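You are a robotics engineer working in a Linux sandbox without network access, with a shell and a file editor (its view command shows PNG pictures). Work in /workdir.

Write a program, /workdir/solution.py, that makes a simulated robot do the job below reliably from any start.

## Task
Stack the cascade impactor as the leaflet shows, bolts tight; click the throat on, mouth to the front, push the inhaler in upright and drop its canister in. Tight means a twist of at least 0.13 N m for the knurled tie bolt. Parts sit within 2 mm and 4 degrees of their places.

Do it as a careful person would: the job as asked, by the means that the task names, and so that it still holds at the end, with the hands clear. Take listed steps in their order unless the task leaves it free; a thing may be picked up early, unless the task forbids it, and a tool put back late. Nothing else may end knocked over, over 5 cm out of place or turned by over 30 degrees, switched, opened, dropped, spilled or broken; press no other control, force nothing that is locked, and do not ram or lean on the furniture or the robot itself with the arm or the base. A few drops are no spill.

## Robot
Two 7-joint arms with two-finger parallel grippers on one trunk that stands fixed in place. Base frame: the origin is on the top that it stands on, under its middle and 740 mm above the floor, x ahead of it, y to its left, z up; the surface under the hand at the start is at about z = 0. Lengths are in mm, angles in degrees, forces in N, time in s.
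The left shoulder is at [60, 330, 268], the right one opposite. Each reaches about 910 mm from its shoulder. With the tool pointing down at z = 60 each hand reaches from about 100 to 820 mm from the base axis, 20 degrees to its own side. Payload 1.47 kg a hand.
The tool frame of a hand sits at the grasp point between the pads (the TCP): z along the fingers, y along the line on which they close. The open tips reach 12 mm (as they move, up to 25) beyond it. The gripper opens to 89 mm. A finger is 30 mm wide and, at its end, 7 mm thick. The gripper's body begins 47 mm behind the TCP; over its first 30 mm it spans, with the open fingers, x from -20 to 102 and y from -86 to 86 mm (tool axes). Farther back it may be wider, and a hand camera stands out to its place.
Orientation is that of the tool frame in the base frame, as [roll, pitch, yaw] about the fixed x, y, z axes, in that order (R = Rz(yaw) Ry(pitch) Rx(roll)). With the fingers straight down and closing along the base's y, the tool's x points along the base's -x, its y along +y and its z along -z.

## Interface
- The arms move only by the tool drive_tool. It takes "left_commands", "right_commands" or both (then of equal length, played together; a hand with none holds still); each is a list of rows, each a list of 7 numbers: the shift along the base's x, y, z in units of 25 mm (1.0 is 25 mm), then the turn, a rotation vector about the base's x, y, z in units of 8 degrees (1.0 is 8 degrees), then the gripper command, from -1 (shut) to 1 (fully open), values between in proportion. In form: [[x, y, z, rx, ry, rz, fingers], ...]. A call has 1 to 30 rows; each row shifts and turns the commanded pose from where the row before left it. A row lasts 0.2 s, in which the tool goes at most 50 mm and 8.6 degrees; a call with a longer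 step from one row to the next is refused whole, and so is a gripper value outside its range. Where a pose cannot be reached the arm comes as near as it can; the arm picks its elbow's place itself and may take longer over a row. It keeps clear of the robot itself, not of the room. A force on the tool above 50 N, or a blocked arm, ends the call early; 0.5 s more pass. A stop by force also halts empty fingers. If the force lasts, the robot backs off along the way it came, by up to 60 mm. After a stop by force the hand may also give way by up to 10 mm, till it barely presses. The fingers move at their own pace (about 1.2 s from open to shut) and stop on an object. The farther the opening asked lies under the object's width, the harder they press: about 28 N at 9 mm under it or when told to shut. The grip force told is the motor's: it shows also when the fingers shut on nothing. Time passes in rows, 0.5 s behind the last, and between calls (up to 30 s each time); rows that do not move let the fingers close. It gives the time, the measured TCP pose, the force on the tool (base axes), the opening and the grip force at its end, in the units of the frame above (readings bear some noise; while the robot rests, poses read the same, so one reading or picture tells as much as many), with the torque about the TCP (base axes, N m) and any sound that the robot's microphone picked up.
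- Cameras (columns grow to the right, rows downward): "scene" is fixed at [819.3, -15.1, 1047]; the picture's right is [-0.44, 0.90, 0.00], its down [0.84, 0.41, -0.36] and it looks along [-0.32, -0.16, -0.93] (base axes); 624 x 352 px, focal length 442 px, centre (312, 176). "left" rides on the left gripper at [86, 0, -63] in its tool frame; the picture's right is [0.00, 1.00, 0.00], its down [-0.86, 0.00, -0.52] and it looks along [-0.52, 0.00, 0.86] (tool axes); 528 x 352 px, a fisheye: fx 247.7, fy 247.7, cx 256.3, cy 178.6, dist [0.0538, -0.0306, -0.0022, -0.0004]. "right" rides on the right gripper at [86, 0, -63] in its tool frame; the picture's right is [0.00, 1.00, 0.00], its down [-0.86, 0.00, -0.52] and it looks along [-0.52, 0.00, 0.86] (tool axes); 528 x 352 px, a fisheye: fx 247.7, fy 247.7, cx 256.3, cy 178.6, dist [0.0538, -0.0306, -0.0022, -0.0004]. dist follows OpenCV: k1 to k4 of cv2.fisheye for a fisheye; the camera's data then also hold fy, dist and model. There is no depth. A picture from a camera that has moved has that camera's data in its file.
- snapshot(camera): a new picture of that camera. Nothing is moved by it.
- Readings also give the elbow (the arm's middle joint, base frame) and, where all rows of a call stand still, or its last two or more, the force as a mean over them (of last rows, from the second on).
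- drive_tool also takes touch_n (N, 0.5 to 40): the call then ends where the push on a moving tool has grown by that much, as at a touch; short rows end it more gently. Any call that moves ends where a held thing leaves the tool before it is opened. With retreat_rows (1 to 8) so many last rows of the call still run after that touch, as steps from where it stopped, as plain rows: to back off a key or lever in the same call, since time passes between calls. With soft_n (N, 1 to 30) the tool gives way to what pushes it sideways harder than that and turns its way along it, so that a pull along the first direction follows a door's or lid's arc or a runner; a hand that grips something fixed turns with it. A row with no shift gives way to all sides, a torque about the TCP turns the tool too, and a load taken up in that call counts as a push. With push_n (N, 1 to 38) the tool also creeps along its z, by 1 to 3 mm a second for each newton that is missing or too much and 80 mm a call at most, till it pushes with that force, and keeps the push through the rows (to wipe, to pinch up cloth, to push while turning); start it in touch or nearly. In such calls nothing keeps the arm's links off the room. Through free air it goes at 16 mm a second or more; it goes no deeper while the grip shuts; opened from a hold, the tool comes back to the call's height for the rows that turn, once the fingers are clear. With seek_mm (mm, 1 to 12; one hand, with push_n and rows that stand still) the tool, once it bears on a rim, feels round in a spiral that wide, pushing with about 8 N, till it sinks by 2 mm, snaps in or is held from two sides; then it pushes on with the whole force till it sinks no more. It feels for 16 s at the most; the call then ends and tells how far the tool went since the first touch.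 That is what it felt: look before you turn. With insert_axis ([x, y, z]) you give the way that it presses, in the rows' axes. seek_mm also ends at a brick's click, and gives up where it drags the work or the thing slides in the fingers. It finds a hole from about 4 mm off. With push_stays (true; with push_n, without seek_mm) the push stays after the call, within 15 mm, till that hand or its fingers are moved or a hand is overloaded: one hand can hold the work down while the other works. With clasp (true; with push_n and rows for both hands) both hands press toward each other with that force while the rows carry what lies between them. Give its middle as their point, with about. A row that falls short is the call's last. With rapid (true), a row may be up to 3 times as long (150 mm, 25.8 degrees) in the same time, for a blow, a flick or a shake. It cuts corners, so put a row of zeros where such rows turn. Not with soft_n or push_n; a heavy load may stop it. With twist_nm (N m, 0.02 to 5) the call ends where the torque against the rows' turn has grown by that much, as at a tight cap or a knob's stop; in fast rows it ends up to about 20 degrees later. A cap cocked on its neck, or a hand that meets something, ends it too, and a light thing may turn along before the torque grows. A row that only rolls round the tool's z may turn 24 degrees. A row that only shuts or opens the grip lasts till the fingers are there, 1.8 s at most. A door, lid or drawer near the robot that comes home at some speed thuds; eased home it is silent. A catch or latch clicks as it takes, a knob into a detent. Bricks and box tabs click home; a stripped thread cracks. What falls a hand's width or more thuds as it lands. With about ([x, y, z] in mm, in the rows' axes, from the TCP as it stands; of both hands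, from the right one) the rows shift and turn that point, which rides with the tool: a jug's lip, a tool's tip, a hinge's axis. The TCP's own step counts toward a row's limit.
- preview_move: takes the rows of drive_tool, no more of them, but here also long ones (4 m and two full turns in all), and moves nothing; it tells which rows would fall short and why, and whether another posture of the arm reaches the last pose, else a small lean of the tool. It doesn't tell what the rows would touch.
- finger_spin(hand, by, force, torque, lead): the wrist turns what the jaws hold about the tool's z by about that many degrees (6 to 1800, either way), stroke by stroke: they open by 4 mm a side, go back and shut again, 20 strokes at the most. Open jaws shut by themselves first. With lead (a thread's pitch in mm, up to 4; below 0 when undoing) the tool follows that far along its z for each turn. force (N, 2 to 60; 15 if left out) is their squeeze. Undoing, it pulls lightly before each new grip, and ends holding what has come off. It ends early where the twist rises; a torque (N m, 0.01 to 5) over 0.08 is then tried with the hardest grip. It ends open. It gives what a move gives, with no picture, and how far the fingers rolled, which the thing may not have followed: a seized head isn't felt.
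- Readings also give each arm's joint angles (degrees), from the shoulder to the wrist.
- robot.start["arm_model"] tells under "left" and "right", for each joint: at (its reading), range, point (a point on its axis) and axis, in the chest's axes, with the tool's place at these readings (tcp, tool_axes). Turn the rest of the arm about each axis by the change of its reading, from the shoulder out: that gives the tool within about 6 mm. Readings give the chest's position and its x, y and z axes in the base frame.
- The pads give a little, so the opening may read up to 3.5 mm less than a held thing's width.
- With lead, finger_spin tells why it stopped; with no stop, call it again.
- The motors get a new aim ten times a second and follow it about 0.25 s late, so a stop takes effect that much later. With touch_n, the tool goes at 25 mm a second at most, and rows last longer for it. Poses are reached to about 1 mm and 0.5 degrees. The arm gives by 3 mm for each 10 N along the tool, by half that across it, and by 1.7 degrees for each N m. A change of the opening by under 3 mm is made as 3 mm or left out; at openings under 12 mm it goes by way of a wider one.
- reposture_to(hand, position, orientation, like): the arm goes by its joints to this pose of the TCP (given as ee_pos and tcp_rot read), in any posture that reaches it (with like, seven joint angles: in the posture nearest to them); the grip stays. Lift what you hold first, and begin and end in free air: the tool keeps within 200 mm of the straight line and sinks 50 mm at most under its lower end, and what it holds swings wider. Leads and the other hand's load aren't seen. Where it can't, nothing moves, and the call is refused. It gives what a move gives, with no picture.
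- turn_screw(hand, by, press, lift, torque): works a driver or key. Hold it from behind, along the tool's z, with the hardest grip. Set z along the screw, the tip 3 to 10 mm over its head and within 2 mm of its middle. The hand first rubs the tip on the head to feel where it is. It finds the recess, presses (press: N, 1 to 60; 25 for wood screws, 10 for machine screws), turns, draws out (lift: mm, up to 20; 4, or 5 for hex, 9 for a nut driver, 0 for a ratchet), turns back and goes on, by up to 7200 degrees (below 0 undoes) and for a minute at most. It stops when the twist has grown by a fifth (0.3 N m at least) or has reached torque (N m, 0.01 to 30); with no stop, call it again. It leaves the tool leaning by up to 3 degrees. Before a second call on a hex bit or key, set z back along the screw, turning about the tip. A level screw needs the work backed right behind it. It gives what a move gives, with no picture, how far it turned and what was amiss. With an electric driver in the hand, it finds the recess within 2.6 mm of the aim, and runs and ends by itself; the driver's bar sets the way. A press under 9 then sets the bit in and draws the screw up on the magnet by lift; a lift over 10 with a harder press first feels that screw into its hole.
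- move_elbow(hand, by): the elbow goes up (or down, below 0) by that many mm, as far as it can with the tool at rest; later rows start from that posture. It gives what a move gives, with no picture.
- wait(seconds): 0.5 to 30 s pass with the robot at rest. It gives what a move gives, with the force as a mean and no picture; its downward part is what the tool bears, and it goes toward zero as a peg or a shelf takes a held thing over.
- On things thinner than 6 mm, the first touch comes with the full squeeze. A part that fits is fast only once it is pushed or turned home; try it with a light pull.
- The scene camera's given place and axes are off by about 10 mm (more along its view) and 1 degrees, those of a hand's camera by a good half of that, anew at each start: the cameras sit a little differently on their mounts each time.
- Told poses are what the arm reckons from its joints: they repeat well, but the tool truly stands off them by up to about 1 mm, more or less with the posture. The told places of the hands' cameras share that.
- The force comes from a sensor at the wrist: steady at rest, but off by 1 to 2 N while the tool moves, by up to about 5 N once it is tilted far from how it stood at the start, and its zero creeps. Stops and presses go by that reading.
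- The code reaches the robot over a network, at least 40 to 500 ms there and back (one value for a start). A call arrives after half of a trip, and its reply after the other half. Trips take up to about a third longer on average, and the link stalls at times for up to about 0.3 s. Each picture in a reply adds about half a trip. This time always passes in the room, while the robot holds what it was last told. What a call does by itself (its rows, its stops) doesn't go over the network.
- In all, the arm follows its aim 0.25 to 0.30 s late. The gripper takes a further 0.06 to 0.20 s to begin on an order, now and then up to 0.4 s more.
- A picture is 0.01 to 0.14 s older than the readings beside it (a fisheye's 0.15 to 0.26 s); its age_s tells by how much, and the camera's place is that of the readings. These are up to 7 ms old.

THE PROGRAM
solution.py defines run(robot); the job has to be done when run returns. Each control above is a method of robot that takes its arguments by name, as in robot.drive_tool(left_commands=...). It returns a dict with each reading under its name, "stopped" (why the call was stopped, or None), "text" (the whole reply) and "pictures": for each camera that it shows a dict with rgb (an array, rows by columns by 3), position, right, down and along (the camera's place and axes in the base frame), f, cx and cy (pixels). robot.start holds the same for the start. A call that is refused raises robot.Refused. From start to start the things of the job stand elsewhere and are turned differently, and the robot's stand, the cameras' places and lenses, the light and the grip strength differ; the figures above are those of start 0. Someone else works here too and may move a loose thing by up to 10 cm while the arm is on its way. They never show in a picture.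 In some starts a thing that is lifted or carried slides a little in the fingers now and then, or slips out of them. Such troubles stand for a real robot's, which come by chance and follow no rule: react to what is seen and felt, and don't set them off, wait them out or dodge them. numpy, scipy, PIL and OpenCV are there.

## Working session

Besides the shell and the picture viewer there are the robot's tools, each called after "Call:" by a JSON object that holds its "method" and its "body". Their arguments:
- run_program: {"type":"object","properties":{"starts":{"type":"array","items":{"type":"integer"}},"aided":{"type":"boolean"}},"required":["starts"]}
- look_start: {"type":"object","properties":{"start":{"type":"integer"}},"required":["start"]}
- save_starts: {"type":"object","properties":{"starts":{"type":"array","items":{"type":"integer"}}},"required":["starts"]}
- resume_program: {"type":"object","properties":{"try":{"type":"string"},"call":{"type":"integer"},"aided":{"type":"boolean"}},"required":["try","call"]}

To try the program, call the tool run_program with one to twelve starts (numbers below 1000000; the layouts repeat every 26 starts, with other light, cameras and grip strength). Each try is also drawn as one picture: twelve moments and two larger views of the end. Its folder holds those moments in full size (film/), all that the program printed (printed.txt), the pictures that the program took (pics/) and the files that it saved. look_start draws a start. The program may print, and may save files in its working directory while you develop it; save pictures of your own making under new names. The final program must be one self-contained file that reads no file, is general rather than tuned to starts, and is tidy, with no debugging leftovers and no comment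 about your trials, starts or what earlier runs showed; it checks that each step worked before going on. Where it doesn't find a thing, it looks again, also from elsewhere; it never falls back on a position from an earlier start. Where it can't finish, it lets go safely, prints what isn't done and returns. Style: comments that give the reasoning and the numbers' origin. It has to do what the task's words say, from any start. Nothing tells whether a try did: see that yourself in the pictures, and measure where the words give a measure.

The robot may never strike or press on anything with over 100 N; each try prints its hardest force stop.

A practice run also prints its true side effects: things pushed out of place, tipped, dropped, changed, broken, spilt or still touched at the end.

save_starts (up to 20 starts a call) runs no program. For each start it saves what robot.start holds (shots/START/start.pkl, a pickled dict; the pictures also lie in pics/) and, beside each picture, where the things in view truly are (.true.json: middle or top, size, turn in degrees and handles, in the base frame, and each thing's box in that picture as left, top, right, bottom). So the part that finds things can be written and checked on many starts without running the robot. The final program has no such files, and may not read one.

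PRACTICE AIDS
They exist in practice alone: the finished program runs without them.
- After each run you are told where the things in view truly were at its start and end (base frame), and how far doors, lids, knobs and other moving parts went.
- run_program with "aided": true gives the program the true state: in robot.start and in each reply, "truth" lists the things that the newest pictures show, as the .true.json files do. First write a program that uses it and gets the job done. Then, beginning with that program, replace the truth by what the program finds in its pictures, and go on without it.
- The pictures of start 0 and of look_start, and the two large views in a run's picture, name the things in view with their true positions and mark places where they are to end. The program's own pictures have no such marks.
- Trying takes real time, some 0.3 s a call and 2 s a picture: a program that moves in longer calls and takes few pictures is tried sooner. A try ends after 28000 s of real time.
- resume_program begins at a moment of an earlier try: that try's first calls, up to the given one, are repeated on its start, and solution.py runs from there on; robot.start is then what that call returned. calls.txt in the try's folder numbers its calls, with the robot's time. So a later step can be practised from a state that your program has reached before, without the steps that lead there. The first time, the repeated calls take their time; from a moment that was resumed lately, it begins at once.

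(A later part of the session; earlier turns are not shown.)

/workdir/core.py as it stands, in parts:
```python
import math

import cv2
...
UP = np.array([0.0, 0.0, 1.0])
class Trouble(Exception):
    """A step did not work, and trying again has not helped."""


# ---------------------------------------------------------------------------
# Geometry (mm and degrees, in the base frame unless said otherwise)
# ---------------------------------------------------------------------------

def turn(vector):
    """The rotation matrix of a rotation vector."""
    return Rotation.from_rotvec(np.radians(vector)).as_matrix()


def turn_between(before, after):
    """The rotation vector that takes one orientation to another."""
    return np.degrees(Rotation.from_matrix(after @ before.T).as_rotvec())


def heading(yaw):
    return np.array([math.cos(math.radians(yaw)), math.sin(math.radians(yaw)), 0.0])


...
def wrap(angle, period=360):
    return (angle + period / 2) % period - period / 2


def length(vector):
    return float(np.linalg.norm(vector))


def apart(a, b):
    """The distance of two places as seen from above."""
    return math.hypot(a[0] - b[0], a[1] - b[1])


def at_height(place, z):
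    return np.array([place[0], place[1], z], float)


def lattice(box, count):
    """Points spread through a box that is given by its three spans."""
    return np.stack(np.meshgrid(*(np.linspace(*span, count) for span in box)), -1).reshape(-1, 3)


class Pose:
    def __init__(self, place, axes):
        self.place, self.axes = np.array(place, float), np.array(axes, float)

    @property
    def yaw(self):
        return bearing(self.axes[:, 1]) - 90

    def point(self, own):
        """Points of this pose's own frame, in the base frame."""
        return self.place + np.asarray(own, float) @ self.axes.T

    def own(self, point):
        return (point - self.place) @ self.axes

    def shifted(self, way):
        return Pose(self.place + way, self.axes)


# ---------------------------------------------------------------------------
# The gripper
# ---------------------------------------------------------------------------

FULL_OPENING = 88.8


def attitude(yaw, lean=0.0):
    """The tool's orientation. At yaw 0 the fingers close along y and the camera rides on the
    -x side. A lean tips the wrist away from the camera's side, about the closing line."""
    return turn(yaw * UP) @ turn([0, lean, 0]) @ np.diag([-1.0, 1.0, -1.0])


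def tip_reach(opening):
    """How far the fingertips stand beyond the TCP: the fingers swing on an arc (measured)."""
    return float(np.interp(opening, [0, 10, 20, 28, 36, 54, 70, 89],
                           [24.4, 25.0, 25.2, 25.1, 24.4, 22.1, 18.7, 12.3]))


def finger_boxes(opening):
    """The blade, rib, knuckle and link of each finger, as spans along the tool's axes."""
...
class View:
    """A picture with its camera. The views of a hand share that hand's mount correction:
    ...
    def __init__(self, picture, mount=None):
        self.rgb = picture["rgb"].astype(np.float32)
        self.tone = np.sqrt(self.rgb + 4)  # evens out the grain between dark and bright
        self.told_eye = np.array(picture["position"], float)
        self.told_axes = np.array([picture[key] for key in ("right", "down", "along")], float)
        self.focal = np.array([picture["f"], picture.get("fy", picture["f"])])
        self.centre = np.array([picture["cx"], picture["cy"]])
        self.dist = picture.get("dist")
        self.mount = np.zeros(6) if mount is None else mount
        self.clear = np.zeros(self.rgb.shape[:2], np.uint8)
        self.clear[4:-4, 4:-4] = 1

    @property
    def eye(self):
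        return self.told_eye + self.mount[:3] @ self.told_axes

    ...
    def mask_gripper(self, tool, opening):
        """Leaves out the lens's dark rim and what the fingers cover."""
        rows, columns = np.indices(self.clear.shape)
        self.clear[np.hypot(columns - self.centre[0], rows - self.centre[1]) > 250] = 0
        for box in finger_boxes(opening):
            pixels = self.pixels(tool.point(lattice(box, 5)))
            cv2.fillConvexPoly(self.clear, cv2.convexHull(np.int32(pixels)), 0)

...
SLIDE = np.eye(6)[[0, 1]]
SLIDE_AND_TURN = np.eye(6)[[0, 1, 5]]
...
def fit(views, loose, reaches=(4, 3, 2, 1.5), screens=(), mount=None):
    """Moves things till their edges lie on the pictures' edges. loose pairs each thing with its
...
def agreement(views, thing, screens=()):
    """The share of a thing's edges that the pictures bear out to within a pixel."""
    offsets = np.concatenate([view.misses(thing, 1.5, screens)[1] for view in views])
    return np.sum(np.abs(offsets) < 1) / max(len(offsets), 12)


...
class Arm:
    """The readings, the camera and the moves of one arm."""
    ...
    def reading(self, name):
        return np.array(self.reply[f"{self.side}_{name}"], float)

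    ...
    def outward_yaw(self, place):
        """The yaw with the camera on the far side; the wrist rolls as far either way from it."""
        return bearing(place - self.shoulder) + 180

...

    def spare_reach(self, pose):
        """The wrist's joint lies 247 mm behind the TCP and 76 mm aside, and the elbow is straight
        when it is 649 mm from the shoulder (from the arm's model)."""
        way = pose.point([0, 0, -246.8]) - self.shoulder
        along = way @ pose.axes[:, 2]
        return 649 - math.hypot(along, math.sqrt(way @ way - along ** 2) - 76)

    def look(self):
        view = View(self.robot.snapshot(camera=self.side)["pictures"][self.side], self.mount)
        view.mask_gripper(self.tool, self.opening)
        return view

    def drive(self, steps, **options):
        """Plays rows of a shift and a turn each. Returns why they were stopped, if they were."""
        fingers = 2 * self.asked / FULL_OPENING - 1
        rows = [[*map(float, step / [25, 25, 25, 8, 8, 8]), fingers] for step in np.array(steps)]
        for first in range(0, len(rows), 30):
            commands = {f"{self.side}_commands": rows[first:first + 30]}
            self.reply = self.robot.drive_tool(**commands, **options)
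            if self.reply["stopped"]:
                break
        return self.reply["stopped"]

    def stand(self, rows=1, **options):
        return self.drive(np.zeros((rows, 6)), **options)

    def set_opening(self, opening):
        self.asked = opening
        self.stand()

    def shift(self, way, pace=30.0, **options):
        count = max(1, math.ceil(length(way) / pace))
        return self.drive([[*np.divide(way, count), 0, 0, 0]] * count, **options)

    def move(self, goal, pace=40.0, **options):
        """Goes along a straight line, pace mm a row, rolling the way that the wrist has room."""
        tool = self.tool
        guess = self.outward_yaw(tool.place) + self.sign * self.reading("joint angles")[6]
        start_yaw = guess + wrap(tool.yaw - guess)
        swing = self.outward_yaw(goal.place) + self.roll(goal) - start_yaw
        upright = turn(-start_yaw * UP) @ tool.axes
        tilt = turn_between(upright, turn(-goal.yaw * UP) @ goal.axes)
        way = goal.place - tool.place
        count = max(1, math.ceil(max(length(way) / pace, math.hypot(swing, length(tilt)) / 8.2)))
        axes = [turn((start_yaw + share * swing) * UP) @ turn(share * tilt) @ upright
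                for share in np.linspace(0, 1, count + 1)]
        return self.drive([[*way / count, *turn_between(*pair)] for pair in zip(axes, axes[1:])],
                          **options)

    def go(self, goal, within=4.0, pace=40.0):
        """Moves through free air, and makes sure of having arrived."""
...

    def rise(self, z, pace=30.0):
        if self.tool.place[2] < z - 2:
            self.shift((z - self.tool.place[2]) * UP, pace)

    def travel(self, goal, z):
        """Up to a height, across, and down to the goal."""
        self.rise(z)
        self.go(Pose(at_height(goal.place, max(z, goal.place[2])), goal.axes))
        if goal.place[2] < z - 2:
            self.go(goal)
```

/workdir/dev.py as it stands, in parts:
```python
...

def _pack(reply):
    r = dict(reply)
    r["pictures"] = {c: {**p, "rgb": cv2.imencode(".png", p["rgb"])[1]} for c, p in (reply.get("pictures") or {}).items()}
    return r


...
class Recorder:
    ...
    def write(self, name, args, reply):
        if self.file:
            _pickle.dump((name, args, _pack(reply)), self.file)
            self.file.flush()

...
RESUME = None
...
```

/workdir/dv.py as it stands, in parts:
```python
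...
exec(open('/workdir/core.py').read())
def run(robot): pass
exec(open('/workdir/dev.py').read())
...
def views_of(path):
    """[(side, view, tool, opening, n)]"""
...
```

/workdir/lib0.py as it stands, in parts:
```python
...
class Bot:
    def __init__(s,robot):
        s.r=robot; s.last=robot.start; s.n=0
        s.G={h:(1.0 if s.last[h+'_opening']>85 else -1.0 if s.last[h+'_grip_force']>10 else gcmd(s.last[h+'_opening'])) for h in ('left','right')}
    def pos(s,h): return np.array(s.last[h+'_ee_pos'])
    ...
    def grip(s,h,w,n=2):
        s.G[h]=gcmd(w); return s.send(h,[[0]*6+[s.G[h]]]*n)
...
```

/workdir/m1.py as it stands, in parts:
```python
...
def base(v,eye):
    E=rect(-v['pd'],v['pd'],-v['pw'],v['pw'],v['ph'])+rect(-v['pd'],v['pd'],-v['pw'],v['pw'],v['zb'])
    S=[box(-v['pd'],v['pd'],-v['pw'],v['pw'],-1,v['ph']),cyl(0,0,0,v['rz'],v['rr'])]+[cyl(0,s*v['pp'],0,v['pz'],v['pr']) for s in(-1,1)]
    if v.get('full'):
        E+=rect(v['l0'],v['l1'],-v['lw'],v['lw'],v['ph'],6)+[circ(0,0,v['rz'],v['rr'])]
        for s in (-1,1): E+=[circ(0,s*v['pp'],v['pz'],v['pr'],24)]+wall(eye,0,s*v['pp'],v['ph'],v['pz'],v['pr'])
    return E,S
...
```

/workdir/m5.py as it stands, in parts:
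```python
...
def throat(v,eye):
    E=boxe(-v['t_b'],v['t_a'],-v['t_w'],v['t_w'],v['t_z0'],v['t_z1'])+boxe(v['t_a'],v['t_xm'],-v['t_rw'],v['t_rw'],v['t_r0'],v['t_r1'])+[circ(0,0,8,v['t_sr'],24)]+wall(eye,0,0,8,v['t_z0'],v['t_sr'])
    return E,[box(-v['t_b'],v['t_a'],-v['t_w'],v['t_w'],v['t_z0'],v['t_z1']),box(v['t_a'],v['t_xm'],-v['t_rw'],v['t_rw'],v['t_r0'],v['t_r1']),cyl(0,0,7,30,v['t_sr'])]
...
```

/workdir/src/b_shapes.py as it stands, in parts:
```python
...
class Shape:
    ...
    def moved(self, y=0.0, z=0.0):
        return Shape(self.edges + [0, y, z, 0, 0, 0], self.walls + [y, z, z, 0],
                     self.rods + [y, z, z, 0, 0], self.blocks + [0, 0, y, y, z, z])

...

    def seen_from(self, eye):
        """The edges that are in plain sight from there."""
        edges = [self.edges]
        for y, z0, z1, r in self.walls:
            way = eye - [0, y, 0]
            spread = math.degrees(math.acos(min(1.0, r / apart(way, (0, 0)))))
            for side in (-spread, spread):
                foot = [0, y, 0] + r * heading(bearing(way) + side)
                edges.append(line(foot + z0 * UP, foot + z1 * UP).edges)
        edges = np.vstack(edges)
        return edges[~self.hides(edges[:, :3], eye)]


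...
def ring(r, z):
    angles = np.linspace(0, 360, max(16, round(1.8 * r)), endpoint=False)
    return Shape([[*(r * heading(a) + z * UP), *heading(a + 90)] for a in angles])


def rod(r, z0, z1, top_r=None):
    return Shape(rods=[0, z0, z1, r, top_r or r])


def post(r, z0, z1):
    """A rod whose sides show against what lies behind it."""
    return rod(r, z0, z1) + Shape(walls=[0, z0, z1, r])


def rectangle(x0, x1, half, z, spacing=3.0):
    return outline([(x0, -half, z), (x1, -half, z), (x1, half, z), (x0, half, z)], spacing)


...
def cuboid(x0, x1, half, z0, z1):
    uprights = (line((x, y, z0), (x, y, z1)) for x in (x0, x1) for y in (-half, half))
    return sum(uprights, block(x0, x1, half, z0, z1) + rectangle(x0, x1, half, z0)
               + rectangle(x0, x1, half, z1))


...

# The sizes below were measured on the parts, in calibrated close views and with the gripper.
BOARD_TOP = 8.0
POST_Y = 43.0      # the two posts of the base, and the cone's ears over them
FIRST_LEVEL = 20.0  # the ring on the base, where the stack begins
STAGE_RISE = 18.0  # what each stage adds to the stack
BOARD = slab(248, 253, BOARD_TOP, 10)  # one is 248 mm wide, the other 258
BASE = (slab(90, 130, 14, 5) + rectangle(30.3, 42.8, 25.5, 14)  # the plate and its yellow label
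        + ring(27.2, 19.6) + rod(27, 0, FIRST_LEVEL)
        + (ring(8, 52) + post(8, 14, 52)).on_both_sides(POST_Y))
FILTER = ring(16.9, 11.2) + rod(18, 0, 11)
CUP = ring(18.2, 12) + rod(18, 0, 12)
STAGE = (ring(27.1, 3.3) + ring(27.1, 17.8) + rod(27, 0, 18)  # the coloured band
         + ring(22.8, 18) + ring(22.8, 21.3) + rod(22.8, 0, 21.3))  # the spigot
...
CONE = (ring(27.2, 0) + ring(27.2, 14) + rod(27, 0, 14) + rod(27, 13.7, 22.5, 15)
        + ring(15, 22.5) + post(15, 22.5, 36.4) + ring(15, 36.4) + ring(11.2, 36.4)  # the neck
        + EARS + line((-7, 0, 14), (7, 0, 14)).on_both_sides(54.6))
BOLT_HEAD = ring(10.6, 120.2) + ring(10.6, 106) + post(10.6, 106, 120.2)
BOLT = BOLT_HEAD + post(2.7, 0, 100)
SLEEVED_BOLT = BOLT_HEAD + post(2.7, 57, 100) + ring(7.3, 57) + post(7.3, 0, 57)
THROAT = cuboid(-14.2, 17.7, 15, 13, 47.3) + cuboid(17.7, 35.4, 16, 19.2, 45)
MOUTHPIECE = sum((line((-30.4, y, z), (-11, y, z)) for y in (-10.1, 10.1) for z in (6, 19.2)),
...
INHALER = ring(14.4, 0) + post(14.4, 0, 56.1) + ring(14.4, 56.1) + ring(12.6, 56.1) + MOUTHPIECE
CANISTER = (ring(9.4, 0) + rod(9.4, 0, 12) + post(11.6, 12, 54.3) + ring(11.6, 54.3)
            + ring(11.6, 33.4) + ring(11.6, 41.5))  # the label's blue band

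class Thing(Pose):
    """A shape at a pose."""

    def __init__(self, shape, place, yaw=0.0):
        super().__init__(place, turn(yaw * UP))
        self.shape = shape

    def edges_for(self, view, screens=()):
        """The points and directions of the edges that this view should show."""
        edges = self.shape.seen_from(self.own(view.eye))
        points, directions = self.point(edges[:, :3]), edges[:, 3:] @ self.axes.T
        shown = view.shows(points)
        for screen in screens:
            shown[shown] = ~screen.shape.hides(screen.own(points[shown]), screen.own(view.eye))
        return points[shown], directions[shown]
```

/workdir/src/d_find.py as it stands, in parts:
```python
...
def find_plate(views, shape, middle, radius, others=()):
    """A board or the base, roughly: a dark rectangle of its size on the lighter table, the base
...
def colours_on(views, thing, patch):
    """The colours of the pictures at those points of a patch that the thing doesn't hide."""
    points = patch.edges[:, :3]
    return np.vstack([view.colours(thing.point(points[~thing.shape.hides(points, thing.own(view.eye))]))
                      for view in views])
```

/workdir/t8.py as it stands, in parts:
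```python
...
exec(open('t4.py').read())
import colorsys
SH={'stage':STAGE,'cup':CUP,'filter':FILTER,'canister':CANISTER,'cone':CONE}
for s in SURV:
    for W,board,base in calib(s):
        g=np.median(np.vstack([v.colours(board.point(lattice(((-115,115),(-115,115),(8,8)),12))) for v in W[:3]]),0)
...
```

View /workdir/v/a.png

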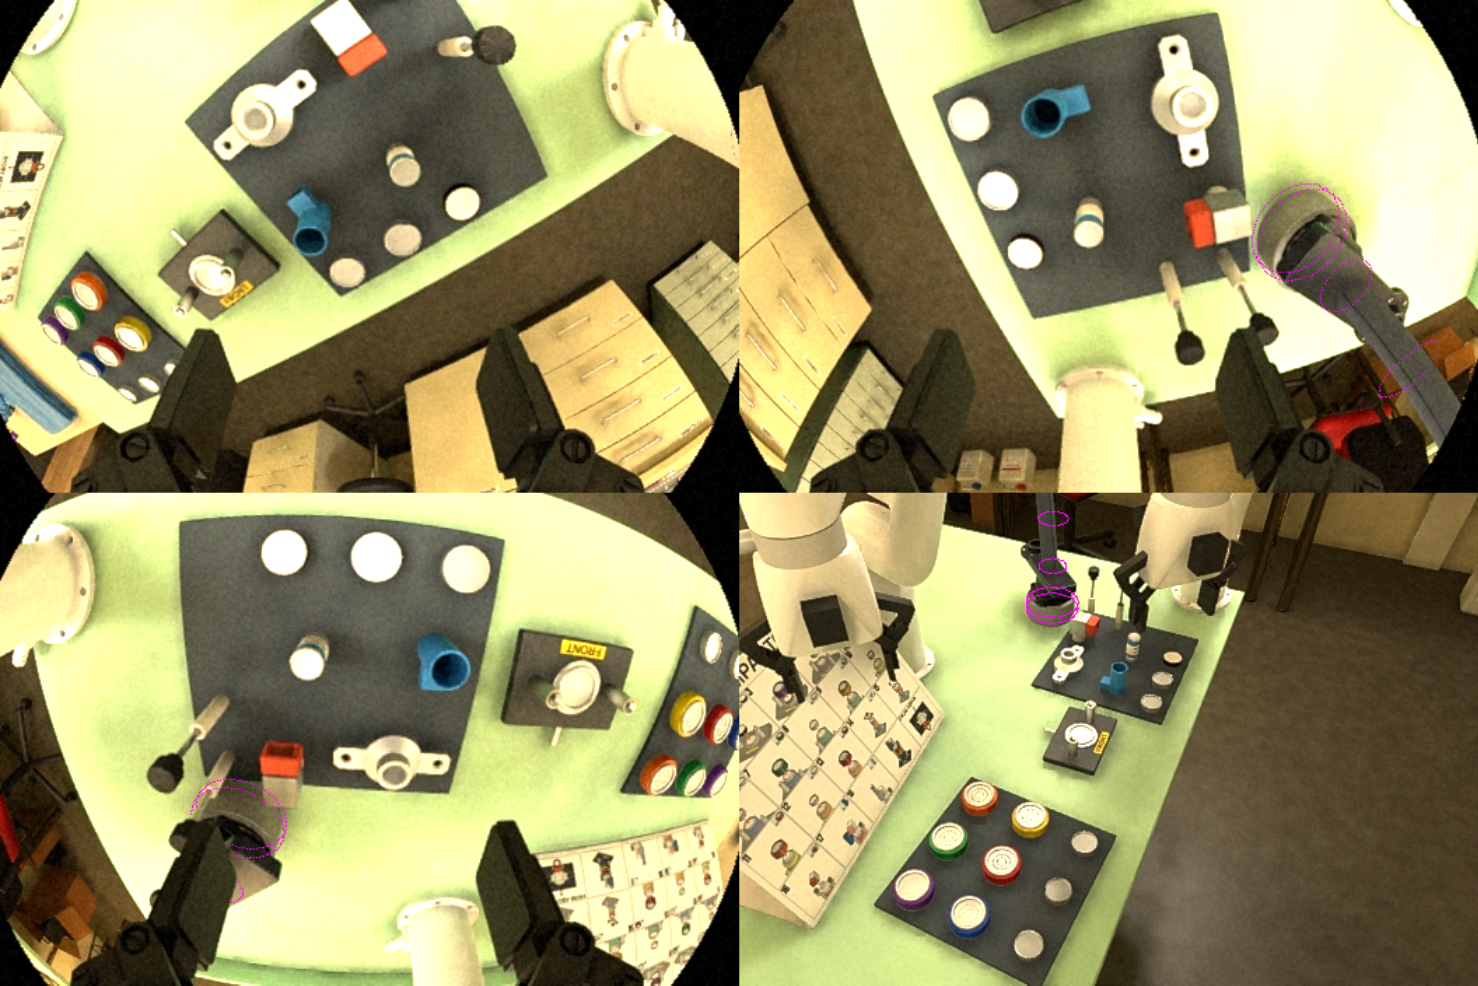

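```bash
cd /workdir && for r in 008 010 012; do echo "== $r"; sed -n '/^def run/,$p' runs/${r}_start0/solution.py; done; cut -c1-150 runs/012_start0/printed.txt | head -60
```

```text
== 008
def run(robot):
    b=Bot(robot); h='left'
    B=np.array((539.93,-100.35)); a=-15; ey=Rz(a)[:2,1]
    for i,(xy,s,yaw,pitch) in enumerate([((489.4,240.3),-1,135,-12),((429.3,235.5),1,135,0)]):
        R=ori(yaw,pitch); G=np.array([*xy,121.5]); p=G-R[:,2]*19
        b.G[h]=gcmd(36)
        b.over(h,p+[0,0,50],yaw,pitch,z=240); b.snap(h,'b%d_pre'%i)
        fine(b,h,p+[0,0,20],yaw,pitch); b.shift(h,[0,0,-20],step=5,touch_n=5); b.grip(h,0); b.st(h,'grip'); g=b.pos(h)
        b.shift(h,[0,0,75],step=10); b.st(h,'lifted'); b.snap(h,'b%d_held'%i)
        off=g-[*xy,8]
        P=np.array([*(B+s*43*ey),142])+off
        b.over(h,P+[0,0,12],yaw,pitch,z=P[2]+32); b.snap(h,'b%d_over'%i)
        fine(b,h,P+[0,0,5],yaw,pitch); b.st(h,'above')
        b.shift(h,[0,0,-25],step=2,touch_n=4); b.st(h,'in ear'); b.snap(h,'b%d_in'%i)
        b.shift(h,[0,0,-85],step=4,touch_n=4); b.st(h,'down'); print('tip at',b.pos(h)-off);b.snap(h,'b%d_down'%i)
        top=(b.pos(h)-off)[2]+120
        b.grip(h,32); b.shift(h,[0,0,30],step=15); b.snap(h,'b%d_free'%i)
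        p=np.array([*(B+s*43*ey),top-11+25])
        fine(b,h,p+[0,0,20],yaw,0); b.shift(h,[0,0,-20],step=5,touch_n=5); b.st(h,'spin start')
        for k in range(4):
            b.last=robot.finger_spin(hand=h,by=1800,lead=0.8,torque=0.2); b.st(h,'spun'); print([l for l in b.last['text'].split('\n') if not l.startswith(('left_','right_','chest'))],b.last['stopped'])
            if b.last['stopped']: break
        b.G[h]=gcmd(b.last['left_opening'])
        b.shift(h,[0,0,40],step=15); b.snap(h,'b%d_done'%i)
== 010
def run(robot):
    b=Bot(robot); h='left'
    B=np.array((539.93,-100.35)); a=-15; ey=Rz(a)[:,1]; ex=Rz(a)[:,0]; B3=np.array([*B,0])
    O=gcmd(27.5); top={1:169.,-1:169.}
    def goto(s):
        p=B3+s*43*ey+[0,0,top[s]-11+25]; b.G[h]=O
        b.over(h,p+[0,0,22],a+180,0,z=p[2]+22); fine(b,h,p+[0,0,15],a+180); b.shift(h,[0,0,p[2]-b.pos(h)[2]],step=5,touch_n=5); b.st(h,'at bolt %d'%s)
        b.send(h,[[0,0,0,0,0,22.5/8,O]]*5)
    def back(): b.move(h,b.pos(h),a+180); b.shift(h,[0,0,22])
    for s in (1,-1):
        goto(s)
        for k in range(8):
            C=gcmd(17)
            b.send(h,[[0]*6+[C]]+[[0,0,-22.5/360/25,0,0,-22.5/8,C]]*12+[[0]*6+[O]]+[[0,0,0,0,0,22.5/8,O]]*12); top[s]-=.75
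            if k in(0,7): b.st(h,'stroke'); print(b.last['left_joint angles'])
        back()
    tr(b,('bolt','base','cone','stage'))
    for k in range(3):
      for s in (1,-1):
        goto(s); b.grip(h,0,1); b.st(h,'shut'); y0=b.yaw(h)
        b.send(h,[[0,0,-8/360/25,0,0,-1,-1]]*27,twist_nm=0.17); b.st(h,'twist %.0f'%(y0-b.yaw(h))); print(extra(b)); top[s]-=(y0-b.yaw(h))/360
        b.G[h]=O; b.send(h,[[0]*6+[O]]); back()
      tr(b,('bolt','base','cone'))
    tr(b,('stage',))
    # throat
    g=pick(b,h,(436,172.4),184.6,30,33,240,'thr')
    p=np.array([*B,g[2]+140])
    b.over(h,p+[0,0,30],a+180,0,z=p[2]+30); b.snap(h,'thr_over'); fine(b,h,p+[0,0,16],a+180)
    for f in (3,8,14,20,26):
        b.shift(h,[0,0,p[2]-8-b.pos(h)[2]],step=1,touch_n=f); b.st(h,'throat push %d'%f); print(b.pos(h)-p,extra(b))
        if 'click' in b.last['text']: break
    b.grip(h,45); b.shift(h,[0,0,45]); b.snap(h,'thr_done'); tr(b)
== 012
def run(robot):
    b=Bot(robot); h='left'
    B=np.array((539.93,-100.35)); a=-15; ey=Rz(a)[:,1]; ex=Rz(a)[:,0]; B3=np.array([*B,0])
    O=gcmd(27.5); top={1:163.,-1:163.}
    def goto(s):
        p=B3+s*43*ey+[0,0,top[s]-9+25]; b.G[h]=O
        b.over(h,p+[0,0,14],a+270,0,z=p[2]+14); b.shift(h,[0,0,p[2]-b.pos(h)[2]],step=5)
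    def back(): b.G[h]=O; b.send(h,[[0]*6+[O]]+[[0,0,14/25,0,0,0,O]])
    def rep(t):
        L=b.last; print(t,'turned %.1f'%(255-b.yaw(h)),'M',L[h+'_ft_torque'],'F',L[h+'_force'],L.get('heard'))
    for tw in (.08,.12,.16,.2,.25,.3,.4,.5):
      for s in (1,-1):
        goto(s); b.grip(h,0,1)
        b.send(h,[[0,0,0,0,0,-.6,-1]]*30,twist_nm=tw); rep('%d %.2f'%(s,tw))
        back()
      tr(b,('bolt','base','cone'))
STOP stopped in row 17 (left hand): the torque grew by the amount asked; the commanded pose is now the measured one
1 0.08 turned 73.2 M [-0.05, -0.05, -0.02] F [2.0, -0.1, 0.1] None
STOP stopped in row 8 (left hand): the torque grew by the amount asked; the commanded pose is now the measured one
-1 0.08 turned 28.4 M [-0.07, -0.04, -0.02] F [-0.2, 0.3, 0.6] None
      [('impactor ', [530.0, -98.0, 26.0], 75.0, 0), ('inlet con', [540.0, -100.0, 146.0], 75.0, 0), ('knurled t', [551.0, -59.0, 103.0], 56.0, 0), ('
STOP stopped in row 4 (left hand): the torque grew by the amount asked; the commanded pose is now the measured one
1 0.12 turned 15.2 M [-0.06, -0.04, -0.03] F [-0.2, 0.4, 0.2] None
STOP stopped in row 9 (left hand): the torque grew by the amount asked; the commanded pose is now the measured one
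-1 0.12 turned 38.7 M [-0.07, 0.0, -0.01] F [-0.1, 0.2, 0.4] None
      [('impactor ', [530.0, -98.0, 26.0], 75.0, 0), ('inlet con', [540.0, -100.0, 146.0], 75.0, 0), ('knurled t', [552.0, -59.0, 103.0], 41.0, 0), ('
STOP stopped in row 8 (left hand): the torque grew by the amount asked; the commanded pose is now the measured one
1 0.16 turned 29.4 M [-0.06, -0.02, -0.03] F [0.5, 0.1, 0.5] None
STOP stopped in row 8 (left hand): the torque grew by the amount asked; the commanded pose is now the measured one
-1 0.16 turned 32.2 M [-0.05, -0.05, -0.08] F [-0.2, 0.6, 0.3] None
      [('impactor ', [530.0, -98.0, 26.0], 75.0, 0), ('inlet con', [540.0, -100.0, 146.0], 75.0, 0), ('knurled t', [552.0, -59.0, 103.0], 12.0, 0), ('
STOP stopped in row 3 (left hand): the torque grew by the amount asked; the commanded pose is now the measured one
1 0.20 turned 10.2 M [-0.07, 0.02, -0.06] F [0.6, 0.6, 0.4] None
STOP stopped in row 9 (left hand): the torque grew by the amount asked; the commanded pose is now the measured one
-1 0.20 turned 33.0 M [-0.05, 0.0, -0.08] F [0.0, 0.3, 0.3] None
      [('impactor ', [530.0, -98.0, 26.0], 75.0, 0), ('inlet con', [540.0, -100.0, 146.0], 75.0, 0), ('knurled t', [551.0, -59.0, 103.0], 3.0, 0), ('k
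STOP stopped in row 10 (left hand): the torque grew by the amount asked; the commanded pose is now the measured one
1 0.25 turned 40.7 M [-0.07, -0.02, -0.08] F [0.1, 0.7, 0.4] None
STOP stopped in row 10 (left hand): the torque grew by the amount asked; the commanded pose is now the measured one
-1 0.25 turned 40.1 M [-0.04, -0.03, -0.13] F [0.1, 0.5, 0.5] None
      [('impactor ', [530.0, -98.0, 26.0], 75.0, 0), ('inlet con', [540.0, -100.0, 145.0], 75.0, 0), ('knurled t', [552.0, -59.0, 103.0], -40.0, 0), (
STOP stopped in row 9 (left hand): the torque grew by the amount asked; the commanded pose is now the measured one
1 0.30 turned 39.2 M [-0.06, 0.04, -0.14] F [0.5, 0.8, 0.5] None
STOP stopped in row 7 (left hand): the torque grew by the amount asked; the commanded pose is now the measured one
-1 0.30 turned 29.8 M [-0.04, -0.01, -0.11] F [0.2, 0.5, 0.3] None
      [('impactor ', [530.0, -98.0, 26.0], 75.0, 0), ('inlet con', [540.0, -100.0, 145.0], 75.0, 0), ('knurled t', [552.0, -59.0, 103.0], -64.0, 0), (
1 0.40 turned 143.7 M [-0.09, 0.04, 0.16] F [0.2, 0.4, 0.2] None
-1 0.40 turned 143.7 M [0.0, -0.01, 0.19] F [0.9, 2.5, 0.6] None
      [('impactor ', [530.0, -98.0, 26.0], 75.0, 0), ('inlet con', [540.0, -100.0, 145.0], 74.0, 0), ('knurled t', [552.0, -59.0, 103.0], -86.0, 0), (
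1 0.50 turned 143.4 M [-0.09, 0.02, 0.23] F [0.2, 0.6, 0.3] None
-1 0.50 turned 143.5 M [-0.06, 0.01, 0.19] F [-2.4, -1.7, 0.7] None
      [('impactor ', [529.0, -98.0, 26.0], 75.0, 0), ('inlet con', [540.0, -100.0, 145.0], 74.0, 0), ('knurled t', [552.0, -59.0, 103.0], -99.0, 0), (
```

```bash
cd /workdir && for r in 013 014; do echo "== $r"; sed -n '/^def run/,$p' runs/${r}_start0/solution.py | head -42; done; cut -c1-170 runs/013_start0/printed.txt | head -40
```

```text
== 013
def run(robot):
    b=Bot(robot); h='left'
    B=np.array((539.93,-100.35)); a=-15; ey=Rz(a)[:,1]; ex=Rz(a)[:,0]; B3=np.array([*B,0])
    O=gcmd(27.5); top={1:163.,-1:163.}
    for s in (1,-1):
        p=B3+s*43*ey+[0,0,top[s]-9+25]; b.G[h]=O
        b.over(h,p+[0,0,14],a+270,0,z=p[2]+14); b.shift(h,[0,0,p[2]-b.pos(h)[2]],step=5)
        b.send(h,[[0]*6+[-1]]+[[0,0,0,0,0,-2,-1]]*12+[[0]*6+[-1]]*2); b.st(h,'tight')
        b.G[h]=O; b.send(h,[[0]*6+[O]]+[[0,0,14/25,0,0,0,O]])
    g=pick(b,h,(436,172.4),184.6,30,33,240)
    p=np.array([*B,g[2]+140])
    b.over(h,p+[0,0,30],a+180,0,z=p[2]+30); fine(b,h,p+[0,0,16],a+180)
    b.shift(h,[0,0,p[2]-3-b.pos(h)[2]],step=2,touch_n=4); b.st(h,'throat touch')
    for f in (10,14,18,22,26):
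        b.send(h,[[0]*6+[-1]]*8,push_n=f,soft_n=2); b.st(h,'throat push %d'%f); print(b.pos(h)-p,extra(b))
        if b.last.get('heard'): break
    b.grip(h,45); b.st(h,'open'); b.shift(h,[0,0,45]); tr(b)
    b.move(h,(400,250,300),180)
    h='right'; b.G[h]=gcmd(43)
    ax=np.array((565.2,62.9))+3*Rz(4.6)[:2,0]
    g=pick(b,h,ax,184.6,29,16,290,'inh')
    p=B3+ex*(48.2+3)+[0,0,g[2]+163.2]
    b.over(h,p+ex*22+[0,0,30],a+180,0,z=p[2]+50); b.snap(h,'inh_over'); fine(b,h,p+ex*22,a+180); b.st(h,'before'); b.snap(h,'inh_before')
    for d in (16,12,8,4,2,1,0):
        b.shift(h,p+ex*d-b.pos(h),step=2,hold=2); b.st(h,'in %d'%d); print((b.pos(h)-p)@Rz(a),b.F(h)@Rz(a))
        if b.F(h)@ex>2: break
    tr(b); b.snap(h,'inh_in')
    b.grip(h,42); b.shift(h,[0,0,62],step=10); tr(b); b.snap(h,'inh_let')
    q=B3+ex*23.6+[0,0,193]; b.G[h]=1
    b.move(h,q+[0,0,60],a+270); b.snap(h,'sq_over'); b.shift(h,[0,0,-60],step=5,touch_n=3); b.st(h,'sq down'); b.snap(h,'sq_down')
    b.G[h]=-1; b.send(h,[[0]*6+[-1]]*4); b.st(h,'sq'); print(extra(b)); b.snap(h,'sq_shut'); tr(b)
    b.G[h]=1; b.send(h,[[0]*6+[1]]); b.shift(h,[0,0,62],step=10); tr(b); b.snap(h,'sq_done')
    # canister
    g=pick(b,h,(553,158.7),220,23,50,290,'can')
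    p=B3+ex*48.2+[0,0,227.4-8+g[2]]
    b.over(h,p+[0,0,10],200,0,z=p[2]+10); b.snap(h,'can_over'); fine(b,h,p+[0,0,4],200)
    b.shift(h,[0,0,-44],step=2,touch_n=3); b.st(h,'can in'); print(b.pos(h)-p); tr(b)
    b.grip(h,36); b.st(h,'let'); b.shift(h,[0,0,50],step=10); b.snap(h,'can_done'); tr(b)
== 014
def run(robot):
    b=Bot(robot); h='right'
    B=np.array((539.8,-100.9)); a=-15; ey=Rz(a)[:,1]; ex=Rz(a)[:,0]; B3=np.array([*B,0]); A=Rz(a)
    p=B3+ex*(48.2+3)+[0,0,40.9+163.2]
    fine(b,h,p+ex*22,a+180)
    b.shift(h,p+ex*3-b.pos(h),step=2,hold=2,soft_n=1); b.st(h,'in'); print((b.pos(h)-p)@A,b.F(h)@A); tr(b)
    L='left'; b.G[L]=gcmd(44)
    q=B3+[0,0,184]-25*ori(a,45)[:,2]
    b.move(L,q-60*ex+[0,0,60],a,45); b.st(L,'pre'); print(b.last['left_joint angles'])
    fine(b,L,q-25*ex+[0,0,25],a,45); b.shift(L,q-b.pos(L),step=5,touch_n=4); b.st(L,'at'); b.snap(L,'L_at')
    b.grip(L,0,1); b.st(L,'held'); q0=b.pos(L); tr(b)
    for k in range(14):
        b.last=robot.drive_tool(right_commands=[list(map(float,-ex*1.5/25))+[0,0,0,-1]]+[[0]*6+[-1]]*2,left_commands=[list(map(float,ex*(1.5 if k>1 else 0)/25))+[0,0,0,-1]]+[[0]*6+[-1]]*2)
        print(k,'R',(b.pos(h)-p)@A,b.F(h)@A,b.last['right_tcp_rot'],'L',(b.pos(L)-q0)@A,b.F(L)@A,b.last.get('heard'),b.last['stopped'])
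        if b.last.get('heard') or b.F(h)@ex>27: break
    tr(b); b.snap(L,'L_in')
    b.last=robot.drive_tool(right_commands=[list(map(float,ex*1.5*(k-1)/25/4))+[0,0,0,-1]]*4,left_commands=[list(map(float,-ex*1.5*(k-1)/25/4))+[0,0,0,-1]]*4)
    print('back R',(b.pos(h)-p)@A,b.F(h)@A,'L',(b.pos(L)-q0)@A,b.F(L)@A)
    b.grip(h,42); b.shift(h,[0,0,62],step=10); b.grip(L,44); b.shift(L,-60*ex+[0,0,60]); tr(b)
    q=B3+ex*23.6+[0,0,193]; b.G[h]=1
    b.move(h,q+[0,0,60],a+270); b.snap(h,'sq_over')
tight t 606.1 left [551.8, -58.3, 178.2] [-179.8, 0.1, -116.9] F [3.1, 0.5, 0.1] M [-0.06, -0.08, 0.24] op 22.1 28.1 {}
tight t 619.2 left [526.8, -141.9, 178.2] [179.5, -0.3, -116.7] F [-2.6, -0.9, 0.3] M [-0.09, -0.05, 0.17] op 21.6 27.5 {}
grip None t 632.6 left [435.1, 172.5, 58.2] [179.9, 0.0, 4.5] F [-0.2, 0.2, 0.8] M [-0.05, 0.0, 0.02] op 30.0 28.1 {}
  lifted t 634.4 left [435.4, 172.0, 127.9] [179.9, 0.0, 4.5] F [-0.2, 0.3, -0.6] M [-0.06, -0.02, 0.02] op 30.0 28.5 {}
STOP stopped in row 10 (left hand): the force on the tool changed by as much as was asked; the commanded pose now lies on the row's line, as far along as the tool got
throat touch t 646.0 left [539.8, -100.2, 198.6] [-179.9, 0.2, -15.0] F [-0.3, 0.5, 1.0] M [-0.06, 0.01, 0.02] op 30.0 28.1 {}
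throat push 10 t 648.4 left [539.6, -100.4, 198.4] [179.8, -0.2, -15.0] F [-0.3, 0.1, 7.9] M [-0.05, 0.04, 0.03] op 30.0 27.6 {}
[-0.33 -0.05  0.2 ] []
throat push 14 t 650.8 left [539.6, -100.4, 198.3] [179.8, -0.3, -15.0] F [-2.2, 1.8, 14.2] M [0.02, 0.1, 0.02] op 30.0 28.0 {}
[-0.33 -0.05  0.1 ] []
throat push 18 t 653.3 left [539.6, -100.5, 198.2] [179.8, -0.2, -14.9] F [-1.0, 1.3, 17.2] M [0.0, 0.03, 0.02] op 30.0 27.7 {}
[-0.33 -0.15  0.  ] []
throat push 22 t 655.7 left [539.2, -100.2, 197.3] [179.8, -0.2, -14.9] F [-0.2, 0.1, 20.2] M [0.14, 0.14, 0.03] op 30.0 27.9 {'heard': 'snap'}
[-0.73  0.15 -0.9 ] ['heard: snap']
open t 657.7 left [539.2, -100.2, 197.3] [179.8, -0.2, -14.9] F [-0.1, 0.2, 0.3] M [-0.04, -0.01, 0.02] op 45.1 0.2 {}
      [('impactor ', [528.0, -98.0, 26.0], 73.0, 0), ('inlet con', [539.0, -100.0, 145.0], 73.0, 0), ('knurled t', [551.0, -60.0, 103.0], -54.0, 0), ('knurled t', [527.0,
grip inh t 674.9 right [568.4, 63.0, 40.9] [-179.9, -0.2, 4.6] F [-0.6, 0.2, 0.2] M [-0.08, -0.09, 0.01] op 28.3 27.9 {}
  lifted t 676.7 right [567.8, 63.0, 110.8] [-179.9, -0.2, 4.6] F [-0.5, 0.5, -0.2] M [-0.08, -0.06, 0.0] op 28.3 27.3 {}
before t 688.0 right [611.6, -118.9, 204.8] [-179.9, 0.1, -15.4] F [-0.5, 0.5, 0.2] M [-0.07, -0.06, 0.0] op 28.3 27.7 {}
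in 16 t 690.5 right [604.5, -117.8, 203.5] [-179.9, 0.1, -15.4] F [-0.3, 0.2, 0.0] M [-0.04, -0.03, 0.01] op 28.3 28.1 {}
[15.69 -0.14 -0.6 ] [-0.34  0.12  0.  ]
in 12 t 692.1 right [600.3, -117.0, 203.8] [-179.9, 0.2, -15.4] F [-0.3, 0.4, 0.0] M [-0.05, -0.03, 0.01] op 28.3 28.3 {}
[11.42 -0.46 -0.3 ] [-0.39  0.31  0.  ]
in 8 t 693.7 right [597.0, -116.0, 204.3] [180.0, 0.1, -15.3] F [-0.4, -2.3, -0.2] M [-0.07, -0.09, 0.07] op 28.3 28.1 {}
[ 7.98 -0.35  0.2 ] [ 0.21 -2.33 -0.2 ]
in 4 t 695.3 right [593.6, -114.9, 204.2] [180.0, 0.1, -15.3] F [0.0, -2.3, -0.3] M [-0.12, -0.05, 0.06] op 28.3 27.9 {}
[ 4.41 -0.16  0.1 ] [ 0.6  -2.22 -0.3 ]
in 2 t 697.0 right [591.7, -114.2, 204.4] [180.0, 0.0, -15.3] F [0.3, -2.7, -0.1] M [-0.15, -0.06, 0.06] op 28.3 28.1 {}
[2.39 0.02 0.3 ] [ 0.99 -2.53 -0.1 ]
in 1 t 698.5 right [590.4, -114.1, 204.5] [180.0, -0.1, -15.3] F [0.8, -2.8, -0.5] M [-0.1, -0.09, 0.06] op 28.3 27.8 {}
[ 1.11 -0.22  0.4 ] [ 1.5 -2.5 -0.5]
in 0 t 699.9 right [590.4, -114.0, 204.4] [180.0, 0.0, -15.3] F [0.4, -3.8, 0.7] M [-0.1, -0.04, 0.09] op 28.3 28.0 {}
[ 1.08 -0.12  0.3 ] [ 1.37 -3.57  0.7 ]
      [('impactor ', [528.0, -98.0, 26.0], 73.0, 0), ('inlet con', [539.0, -100.0, 145.0], 73.0, 0), ('test inha', [580.0, -111.0, 200.0], 75.0, 0), ('knurled t', [551.0,
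      [('impactor ', [528.0, -98.0, 26.0], 73.0, 0), ('inlet con', [539.0, -100.0, 145.0], 73.0, 0), ('test inha', [581.0, -111.0, 199.0], 78.0, 3), ('knurled t', [551.0,
sq down t 712.5 right [562.7, -106.7, 192.6] [-179.9, 0.1, 75.0] F [-0.5, 0.2, 0.1] M [-0.05, -0.07, 0.02] op 88.8 0.2 {}
sq t 719.3 right [562.9, -106.7, 193.7] [179.9, 0.2, 75.0] F [-2.0, -0.4, 2.6] M [0.01, -0.21, 0.04] op 79.2 28.0 {}
[]
      [('impactor ', [528.0, -98.0, 26.0], 73.0, 0), ('inlet con', [539.0, -100.0, 145.0], 73.0, 0), ('test inha', [580.0, -110.0, 199.0], 78.0, 0), ('knurled t', [551.0,
      [('impactor ', [528.0, -98.0, 26.0], 73.0, 0), ('inlet con', [539.0, -100.0, 145.0], 73.0, 0), ('test inha', [581.0, -111.0, 199.0], 78.0, 3), ('knurled t', [551.0,
```

```bash
cd /workdir && python3 - <<'E'
s=open('src/a_geometry.py').read()
s=s.replace("import math\n","import colorsys\nimport math\nfrom typing import NamedTuple\n")
s=s.replace('''    """A step did not work, and trying again has not helped."""
''','''    """A step did not work, and trying again has not helped."""


class Lost(Exception):
    """The part has left the fingers."""
''')
s=s.replace('''    def shifted(self, way):
        return Pose(self.place + way, self.axes)
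''','''    def shifted(self, way):
        return Pose(self.place + way, self.axes)

    def __matmul__(self, inner):
        """A pose that is given in this one's frame, in the base frame."""
        return Pose(self.point(inner.place), self.axes @ inner.axes)

    @property
    def inverse(self):
        return Pose(self.own(np.zeros(3)), self.axes.T)

    def put(self, pose):
        self.place, self.axes = pose.place.copy(), pose.axes.copy()
''')
s=s.replace('''def lattice(box, count):
    """Points spread through a box that is given by its three spans."""
    return np.stack(np.meshgrid(*(np.linspace(*span, count) for span in box)), -1).reshape(-1, 3)
''','''def lattice(box, spacing):
    """Points spread through a box that is given by its three spans."""
    lines = [np.linspace(a, b, 1 + math.ceil(abs(b - a) / spacing)) for a, b in box]
    return np.stack(np.meshgrid(*lines), -1).reshape(-1, 3)
''')
s+='''

def underside(opening):
    """Points on those faces of the hand that come down on things, in the tool's frame."""
    boxes = finger_boxes(opening) + [((-20, 102), (-86, 86), (-47, -47)),  # the body
                                     ((-55, 115), (-86, 86), (-77, -77))]  # wrist and camera
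    return np.vstack([lattice((xs, ys, (z, z)), 9) for xs, ys, (_, z) in boxes])
'''
open('src/a_geometry.py','w').write(s)

s=open('src/c_view.py').read()
s=s.replace("lattice(box, 5)","lattice(box, 15)")
open('src/c_view.py','w').write(s)

s=open('src/b_shapes.py').read()
s=s.replace('''    def seen_from(self, eye):''','''    @property
    def top(self):
        return max([*self.rods[:, 2], *self.blocks[:, 5]])

    def gaps(self, points):
        """For each solid, how near it the points pass as they come straight down."""
        x, y, z = points.T
        gaps = [np.where(z < z1 + 3, np.hypot(x, y - middle) - max(r0, r1), np.inf).min()
                for middle, _, z1, r0, r1 in self.rods]
        gaps += [np.where(z < z1 + 3, np.max([x0 - x, x - x1, y0 - y, y - y1], 0), np.inf).min()
                 for x0, x1, y0, y1, _, z1 in self.blocks]
        return np.array(gaps)

    def seen_from(self, eye):''')
s=s.replace("FILTER = ring(16.9, 11.2) + rod(18, 0, 11)","FILTER = ring(16.9, 11.2) + ring(18, 0) + rod(18, 0, 11)")
s=s.replace("CUP = ring(18.2, 12) + rod(18, 0, 12)","CUP = ring(18.2, 12) + ring(18, 0) + rod(18, 0, 12)")
s=s.replace("SLEEVED_BOLT = BOLT_HEAD + post(2.7, 57, 100) + ring(7.3, 57) + post(7.3, 0, 57)","SLEEVE = ring(7.3, 57) + post(7.3, 0, 57)  # what a bolt stands in on its board\nSLEEVED_BOLT = BOLT + SLEEVE")
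s=s.replace("THROAT = cuboid(-14.2, 17.7, 15, 13, 47.3) + cuboid(17.7, 35.4, 16, 19.2, 45)","THROAT = cuboid(-14.2, 17.7, 15, 17, 51.3) + cuboid(17.7, 35.4, 16, 23.2, 49) + rod(11, 0, 17)")
s=s.replace('''

class Thing(Pose):''','''TRUNK = rod(56, 0, 40) + rod(45, 0, 130) + rod(22, 0, 900)  # the robot's own


class Thing(Pose):''')
open('src/b_shapes.py','w').write(s)

s=open('src/e_arm.py').read()
s=s.replace('''        self.mount = np.zeros(6)
''','''        self.mount = np.zeros(6)
        self.held = None  # the part in the fingers
        self.grip = None  # its pose in the tool's frame
''')
s=s.replace('''        view.mask_gripper(self.tool, self.opening)
''','''        view.mask_gripper(self.tool, self.opening)
        view.tool = self.tool  #DEV
''')
s=s.replace('''                break
        return self.reply["stopped"]
''','''                break
        if self.reply["stopped"] or self.reply.get("heard"): trace("   stop", self.reply["stopped"], self.reply.get("heard"), self.opening)  #DEV
        if self.held:
            self.held.put(self.tool @ self.grip)
            if self.opening < self.held.kind.width - 4:
                self.held = None
                raise Lost
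        return self.reply["stopped"]
''')
s=s.replace('''    def rise(self''','''    def let_go(self, room):
        self.held = None
        self.set_opening(min(self.opening + room, FULL_OPENING))

    def park(self):
        """Out of the other arm's way, and above the leaflet."""
        place = at_height(self.shoulder + [370, 100 * self.sign, 0], 330)
        if length(place - self.tool.place) > 20:
            roll = np.clip(self.roll_now(), -110, 110)
            self.travel(Pose(place, attitude(self.outward_yaw(place) + roll)), 290)

    def rise(self''')
s=s.replace('''    def spare_reach''','''    def roll_now(self):
        """Like roll, but beyond half a turn too: the last joint tells which way it has gone."""
        joint = self.sign * self.reading("joint angles")[6]
        return joint + wrap(self.roll(self.tool) - joint)

    def spare_reach''')
s=s.replace('''        guess = self.outward_yaw(tool.place) + self.sign * self.reading("joint angles")[6]
        start_yaw = guess + wrap(tool.yaw - guess)
''','''        start_yaw = self.outward_yaw(tool.place) + self.roll_now()
''')
open('src/e_arm.py','w').write(s)
s=open('dev.py').read()
s=s.replace("def _pack(","""def trace(*a):
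    line = " ".join(("%.2f" % x if isinstance(x, float) else str(x)) for x in a)
    line = "[%d %.0f] " % (REC.n, REC.last["clock"]) + line
    if REC.robot is None:
        print(line)
    else:
        with open("trace.txt", "a") as f:
            f.write(line + "\\n")


def _pack(""")
open('dev.py','w').write(s)
E
cat >> src/d_find.py <<'E'


def colour_name(rgb):
    """The name of a colour that is given as a multiple of the boards' grey, which takes the
    light's brightness and cast out of it. The hues are those of the parts."""
    hue, saturation, value = colorsys.rgb_to_hsv(*rgb)
    if saturation < 0.33 or value < 0.5:
        return "black" if value < 0.8 else "grey" if value < 1.5 else "pale"
    hues = {"red": 4, "orange": 20, "yellow": 45, "green": 125, "teal": 195, "blue": 226,
            "purple": 285}
    return min(hues, key=lambda name: abs(wrap(hues[name] - 360 * hue)))
E
cat > src/f_parts.py <<'E'


# ---------------------------------------------------------------------------
# The parts
# ---------------------------------------------------------------------------

ANY_WAY = tuple(range(0, 360, 15))


class Kind(NamedTuple):
    name: str
    shape: Shape
    colours: tuple           # pairs of a patch and the names that its colour may have
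    width: float             # the opening that is read with it in the fingers
    tips: float              # how far over its foot the fingertips hold it
    period: int = 0          # it looks the same after this turn; 0 if it is round
    twists: tuple = ANY_WAY  # the tool's yaws against its own in which it can be held
    ahead: float = 0.0       # how far in front of its axis it is held


def stage_kind(colour):
    return Kind(f"{colour} stage", STAGE, ((ring(25.2, 18) + ring(27, 14), {colour}),), 53.5, 4)


DARK = {"black", "grey"}
STAGE_KINDS = [stage_kind(c) for c in ("purple", "blue", "green", "yellow", "orange", "red")]
FILTER_KIND = Kind("filter", FILTER, ((ring(10, 11.2), {"pale"}), (ring(18, 6), {"black"})), 36, 6)
CUP_KIND = Kind("cup", CUP, ((ring(10, 12), {"pale"}),), 36, 6)
CONE_KIND = Kind("cone", CONE, ((ring(13, 36.4), {"pale"}),), 54, 4, 180, (90, 270))
BOLT_KIND = Kind("bolt", SLEEVED_BOLT, ((ring(6, 120.2), DARK),), 21.8, 107.5)
THROAT_KIND = Kind("throat", THROAT, ((rectangle(22, 31, 10, 49), {"red", "orange"}),),
                   30, 25, 360, (0, 180))
# Held with the camera over its mouthpiece, and a little forward so that the fingers stay off
# the throat.
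INHALER_KIND = Kind("inhaler", INHALER, ((ring(14.4, 40) + ring(14.4, 50), {"teal", "blue"}),),
                    28.3, 8, 360, (0,), 3)
CANISTER_KIND = Kind("canister", CANISTER, ((ring(6, 54.3), {"pale"}),), 22.7, 42)


class Part(Thing):
    def __init__(self, kind):
        super().__init__(kind.shape, np.zeros(3))
        self.kind = kind
        self.found = False

    @property
    def freedoms(self):
        return SLIDE_AND_TURN if self.kind.period else SLIDE

    def grasp(self, twist, lean):
        """The tool's pose in the part's frame. A leaning finger's corner dips, so it holds higher."""
        axes = attitude(twist, lean)
        tips = [self.kind.ahead * (1 + abs(lean) / 8), 0,
                self.kind.tips + 15 * abs(math.sin(math.radians(lean)))]
        return Pose(tips - tip_reach(self.kind.width) * axes[:, 2], axes)


class Seat:
    """Where a part belongs: a place in the frame of its host. The part comes to it along `way`,
    a vector from the seat to where it is lined up by a picture."""

    def __init__(self, host, place, way):
        self.host, self.place, self.way = host, place, np.array(way, float)
        self.spin = 0.0  # the part's yaw against the host's

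    def pose(self, out=0.0):
        """The part's pose that many mm before it is home."""
        place = self.place + out * self.way / length(self.way)
        return self.host @ Pose(place, turn(self.spin * UP))
E
cat > src/g_bench.py <<'E'


# ---------------------------------------------------------------------------
# The bench: what lies where
# ---------------------------------------------------------------------------

class Bench:
    def __init__(self, robot):
        self.robot = robot
        self.arms = [Arm(robot, "left"), Arm(robot, "right")]
        self.stages = [Part(kind) for kind in STAGE_KINDS]
        self.cups = [Part(CUP_KIND) for _ in range(5)]
        self.bolts = [Part(BOLT_KIND) for _ in range(2)]
        self.filter, self.cone, self.throat, self.inhaler, self.canister = map(
            Part, (FILTER_KIND, CONE_KIND, THROAT_KIND, INHALER_KIND, CANISTER_KIND))
        # In the order of the search: a small outline also fits inside a larger part.
        self.loose = [*self.stages, self.cone, self.throat, self.inhaler, *self.bolts,
                      self.canister, self.filter, *self.cups]
        self.boards = []
        self.stack = None    # the base with what is stacked on it
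        self.fittings = []   # the parts that sit on the stack off its axis, or turned
        self.sleeves = []    # those that are empty
        self.trunk = Thing(TRUNK, np.zeros(3))

    def things(self, without=None):
        standing = [self.stack, *self.fittings, *self.sleeves]
        return [thing for thing in standing + [part for part in self.loose if part.found]
                if thing is not without]

    def floor_at(self, place):
        on_board = any(np.abs(board.own(place)[:2]).max() < 126 for board in self.boards)
        return BOARD_TOP if on_board else 0.0

    def clear_height(self, start, end, without=None):
        """How high the fingers and their load go to pass over everything on the way: the hand
        reaches 110 mm to its sides, and the widest thing 65 mm."""
        way = np.linspace(start, end, 20)
        tops = [thing.place[2] + thing.shape.top for thing in self.things(without)
                if min(apart(point, thing.place) for point in way) < 140]
        return max(tops + [60]) + 15

    def use(self, arm):
        for other in self.arms:
            if other is not arm:
                other.park()
        return arm

    def nearest_arm(self, place):
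        return min(self.arms, key=lambda arm: apart(arm.shoulder, place))

    def look_around(self, arm, middle, z, rolls):
        """Pictures of a place from several sides, the tool leaning where it must to get there."""
        self.use(arm)
        if not arm.held:
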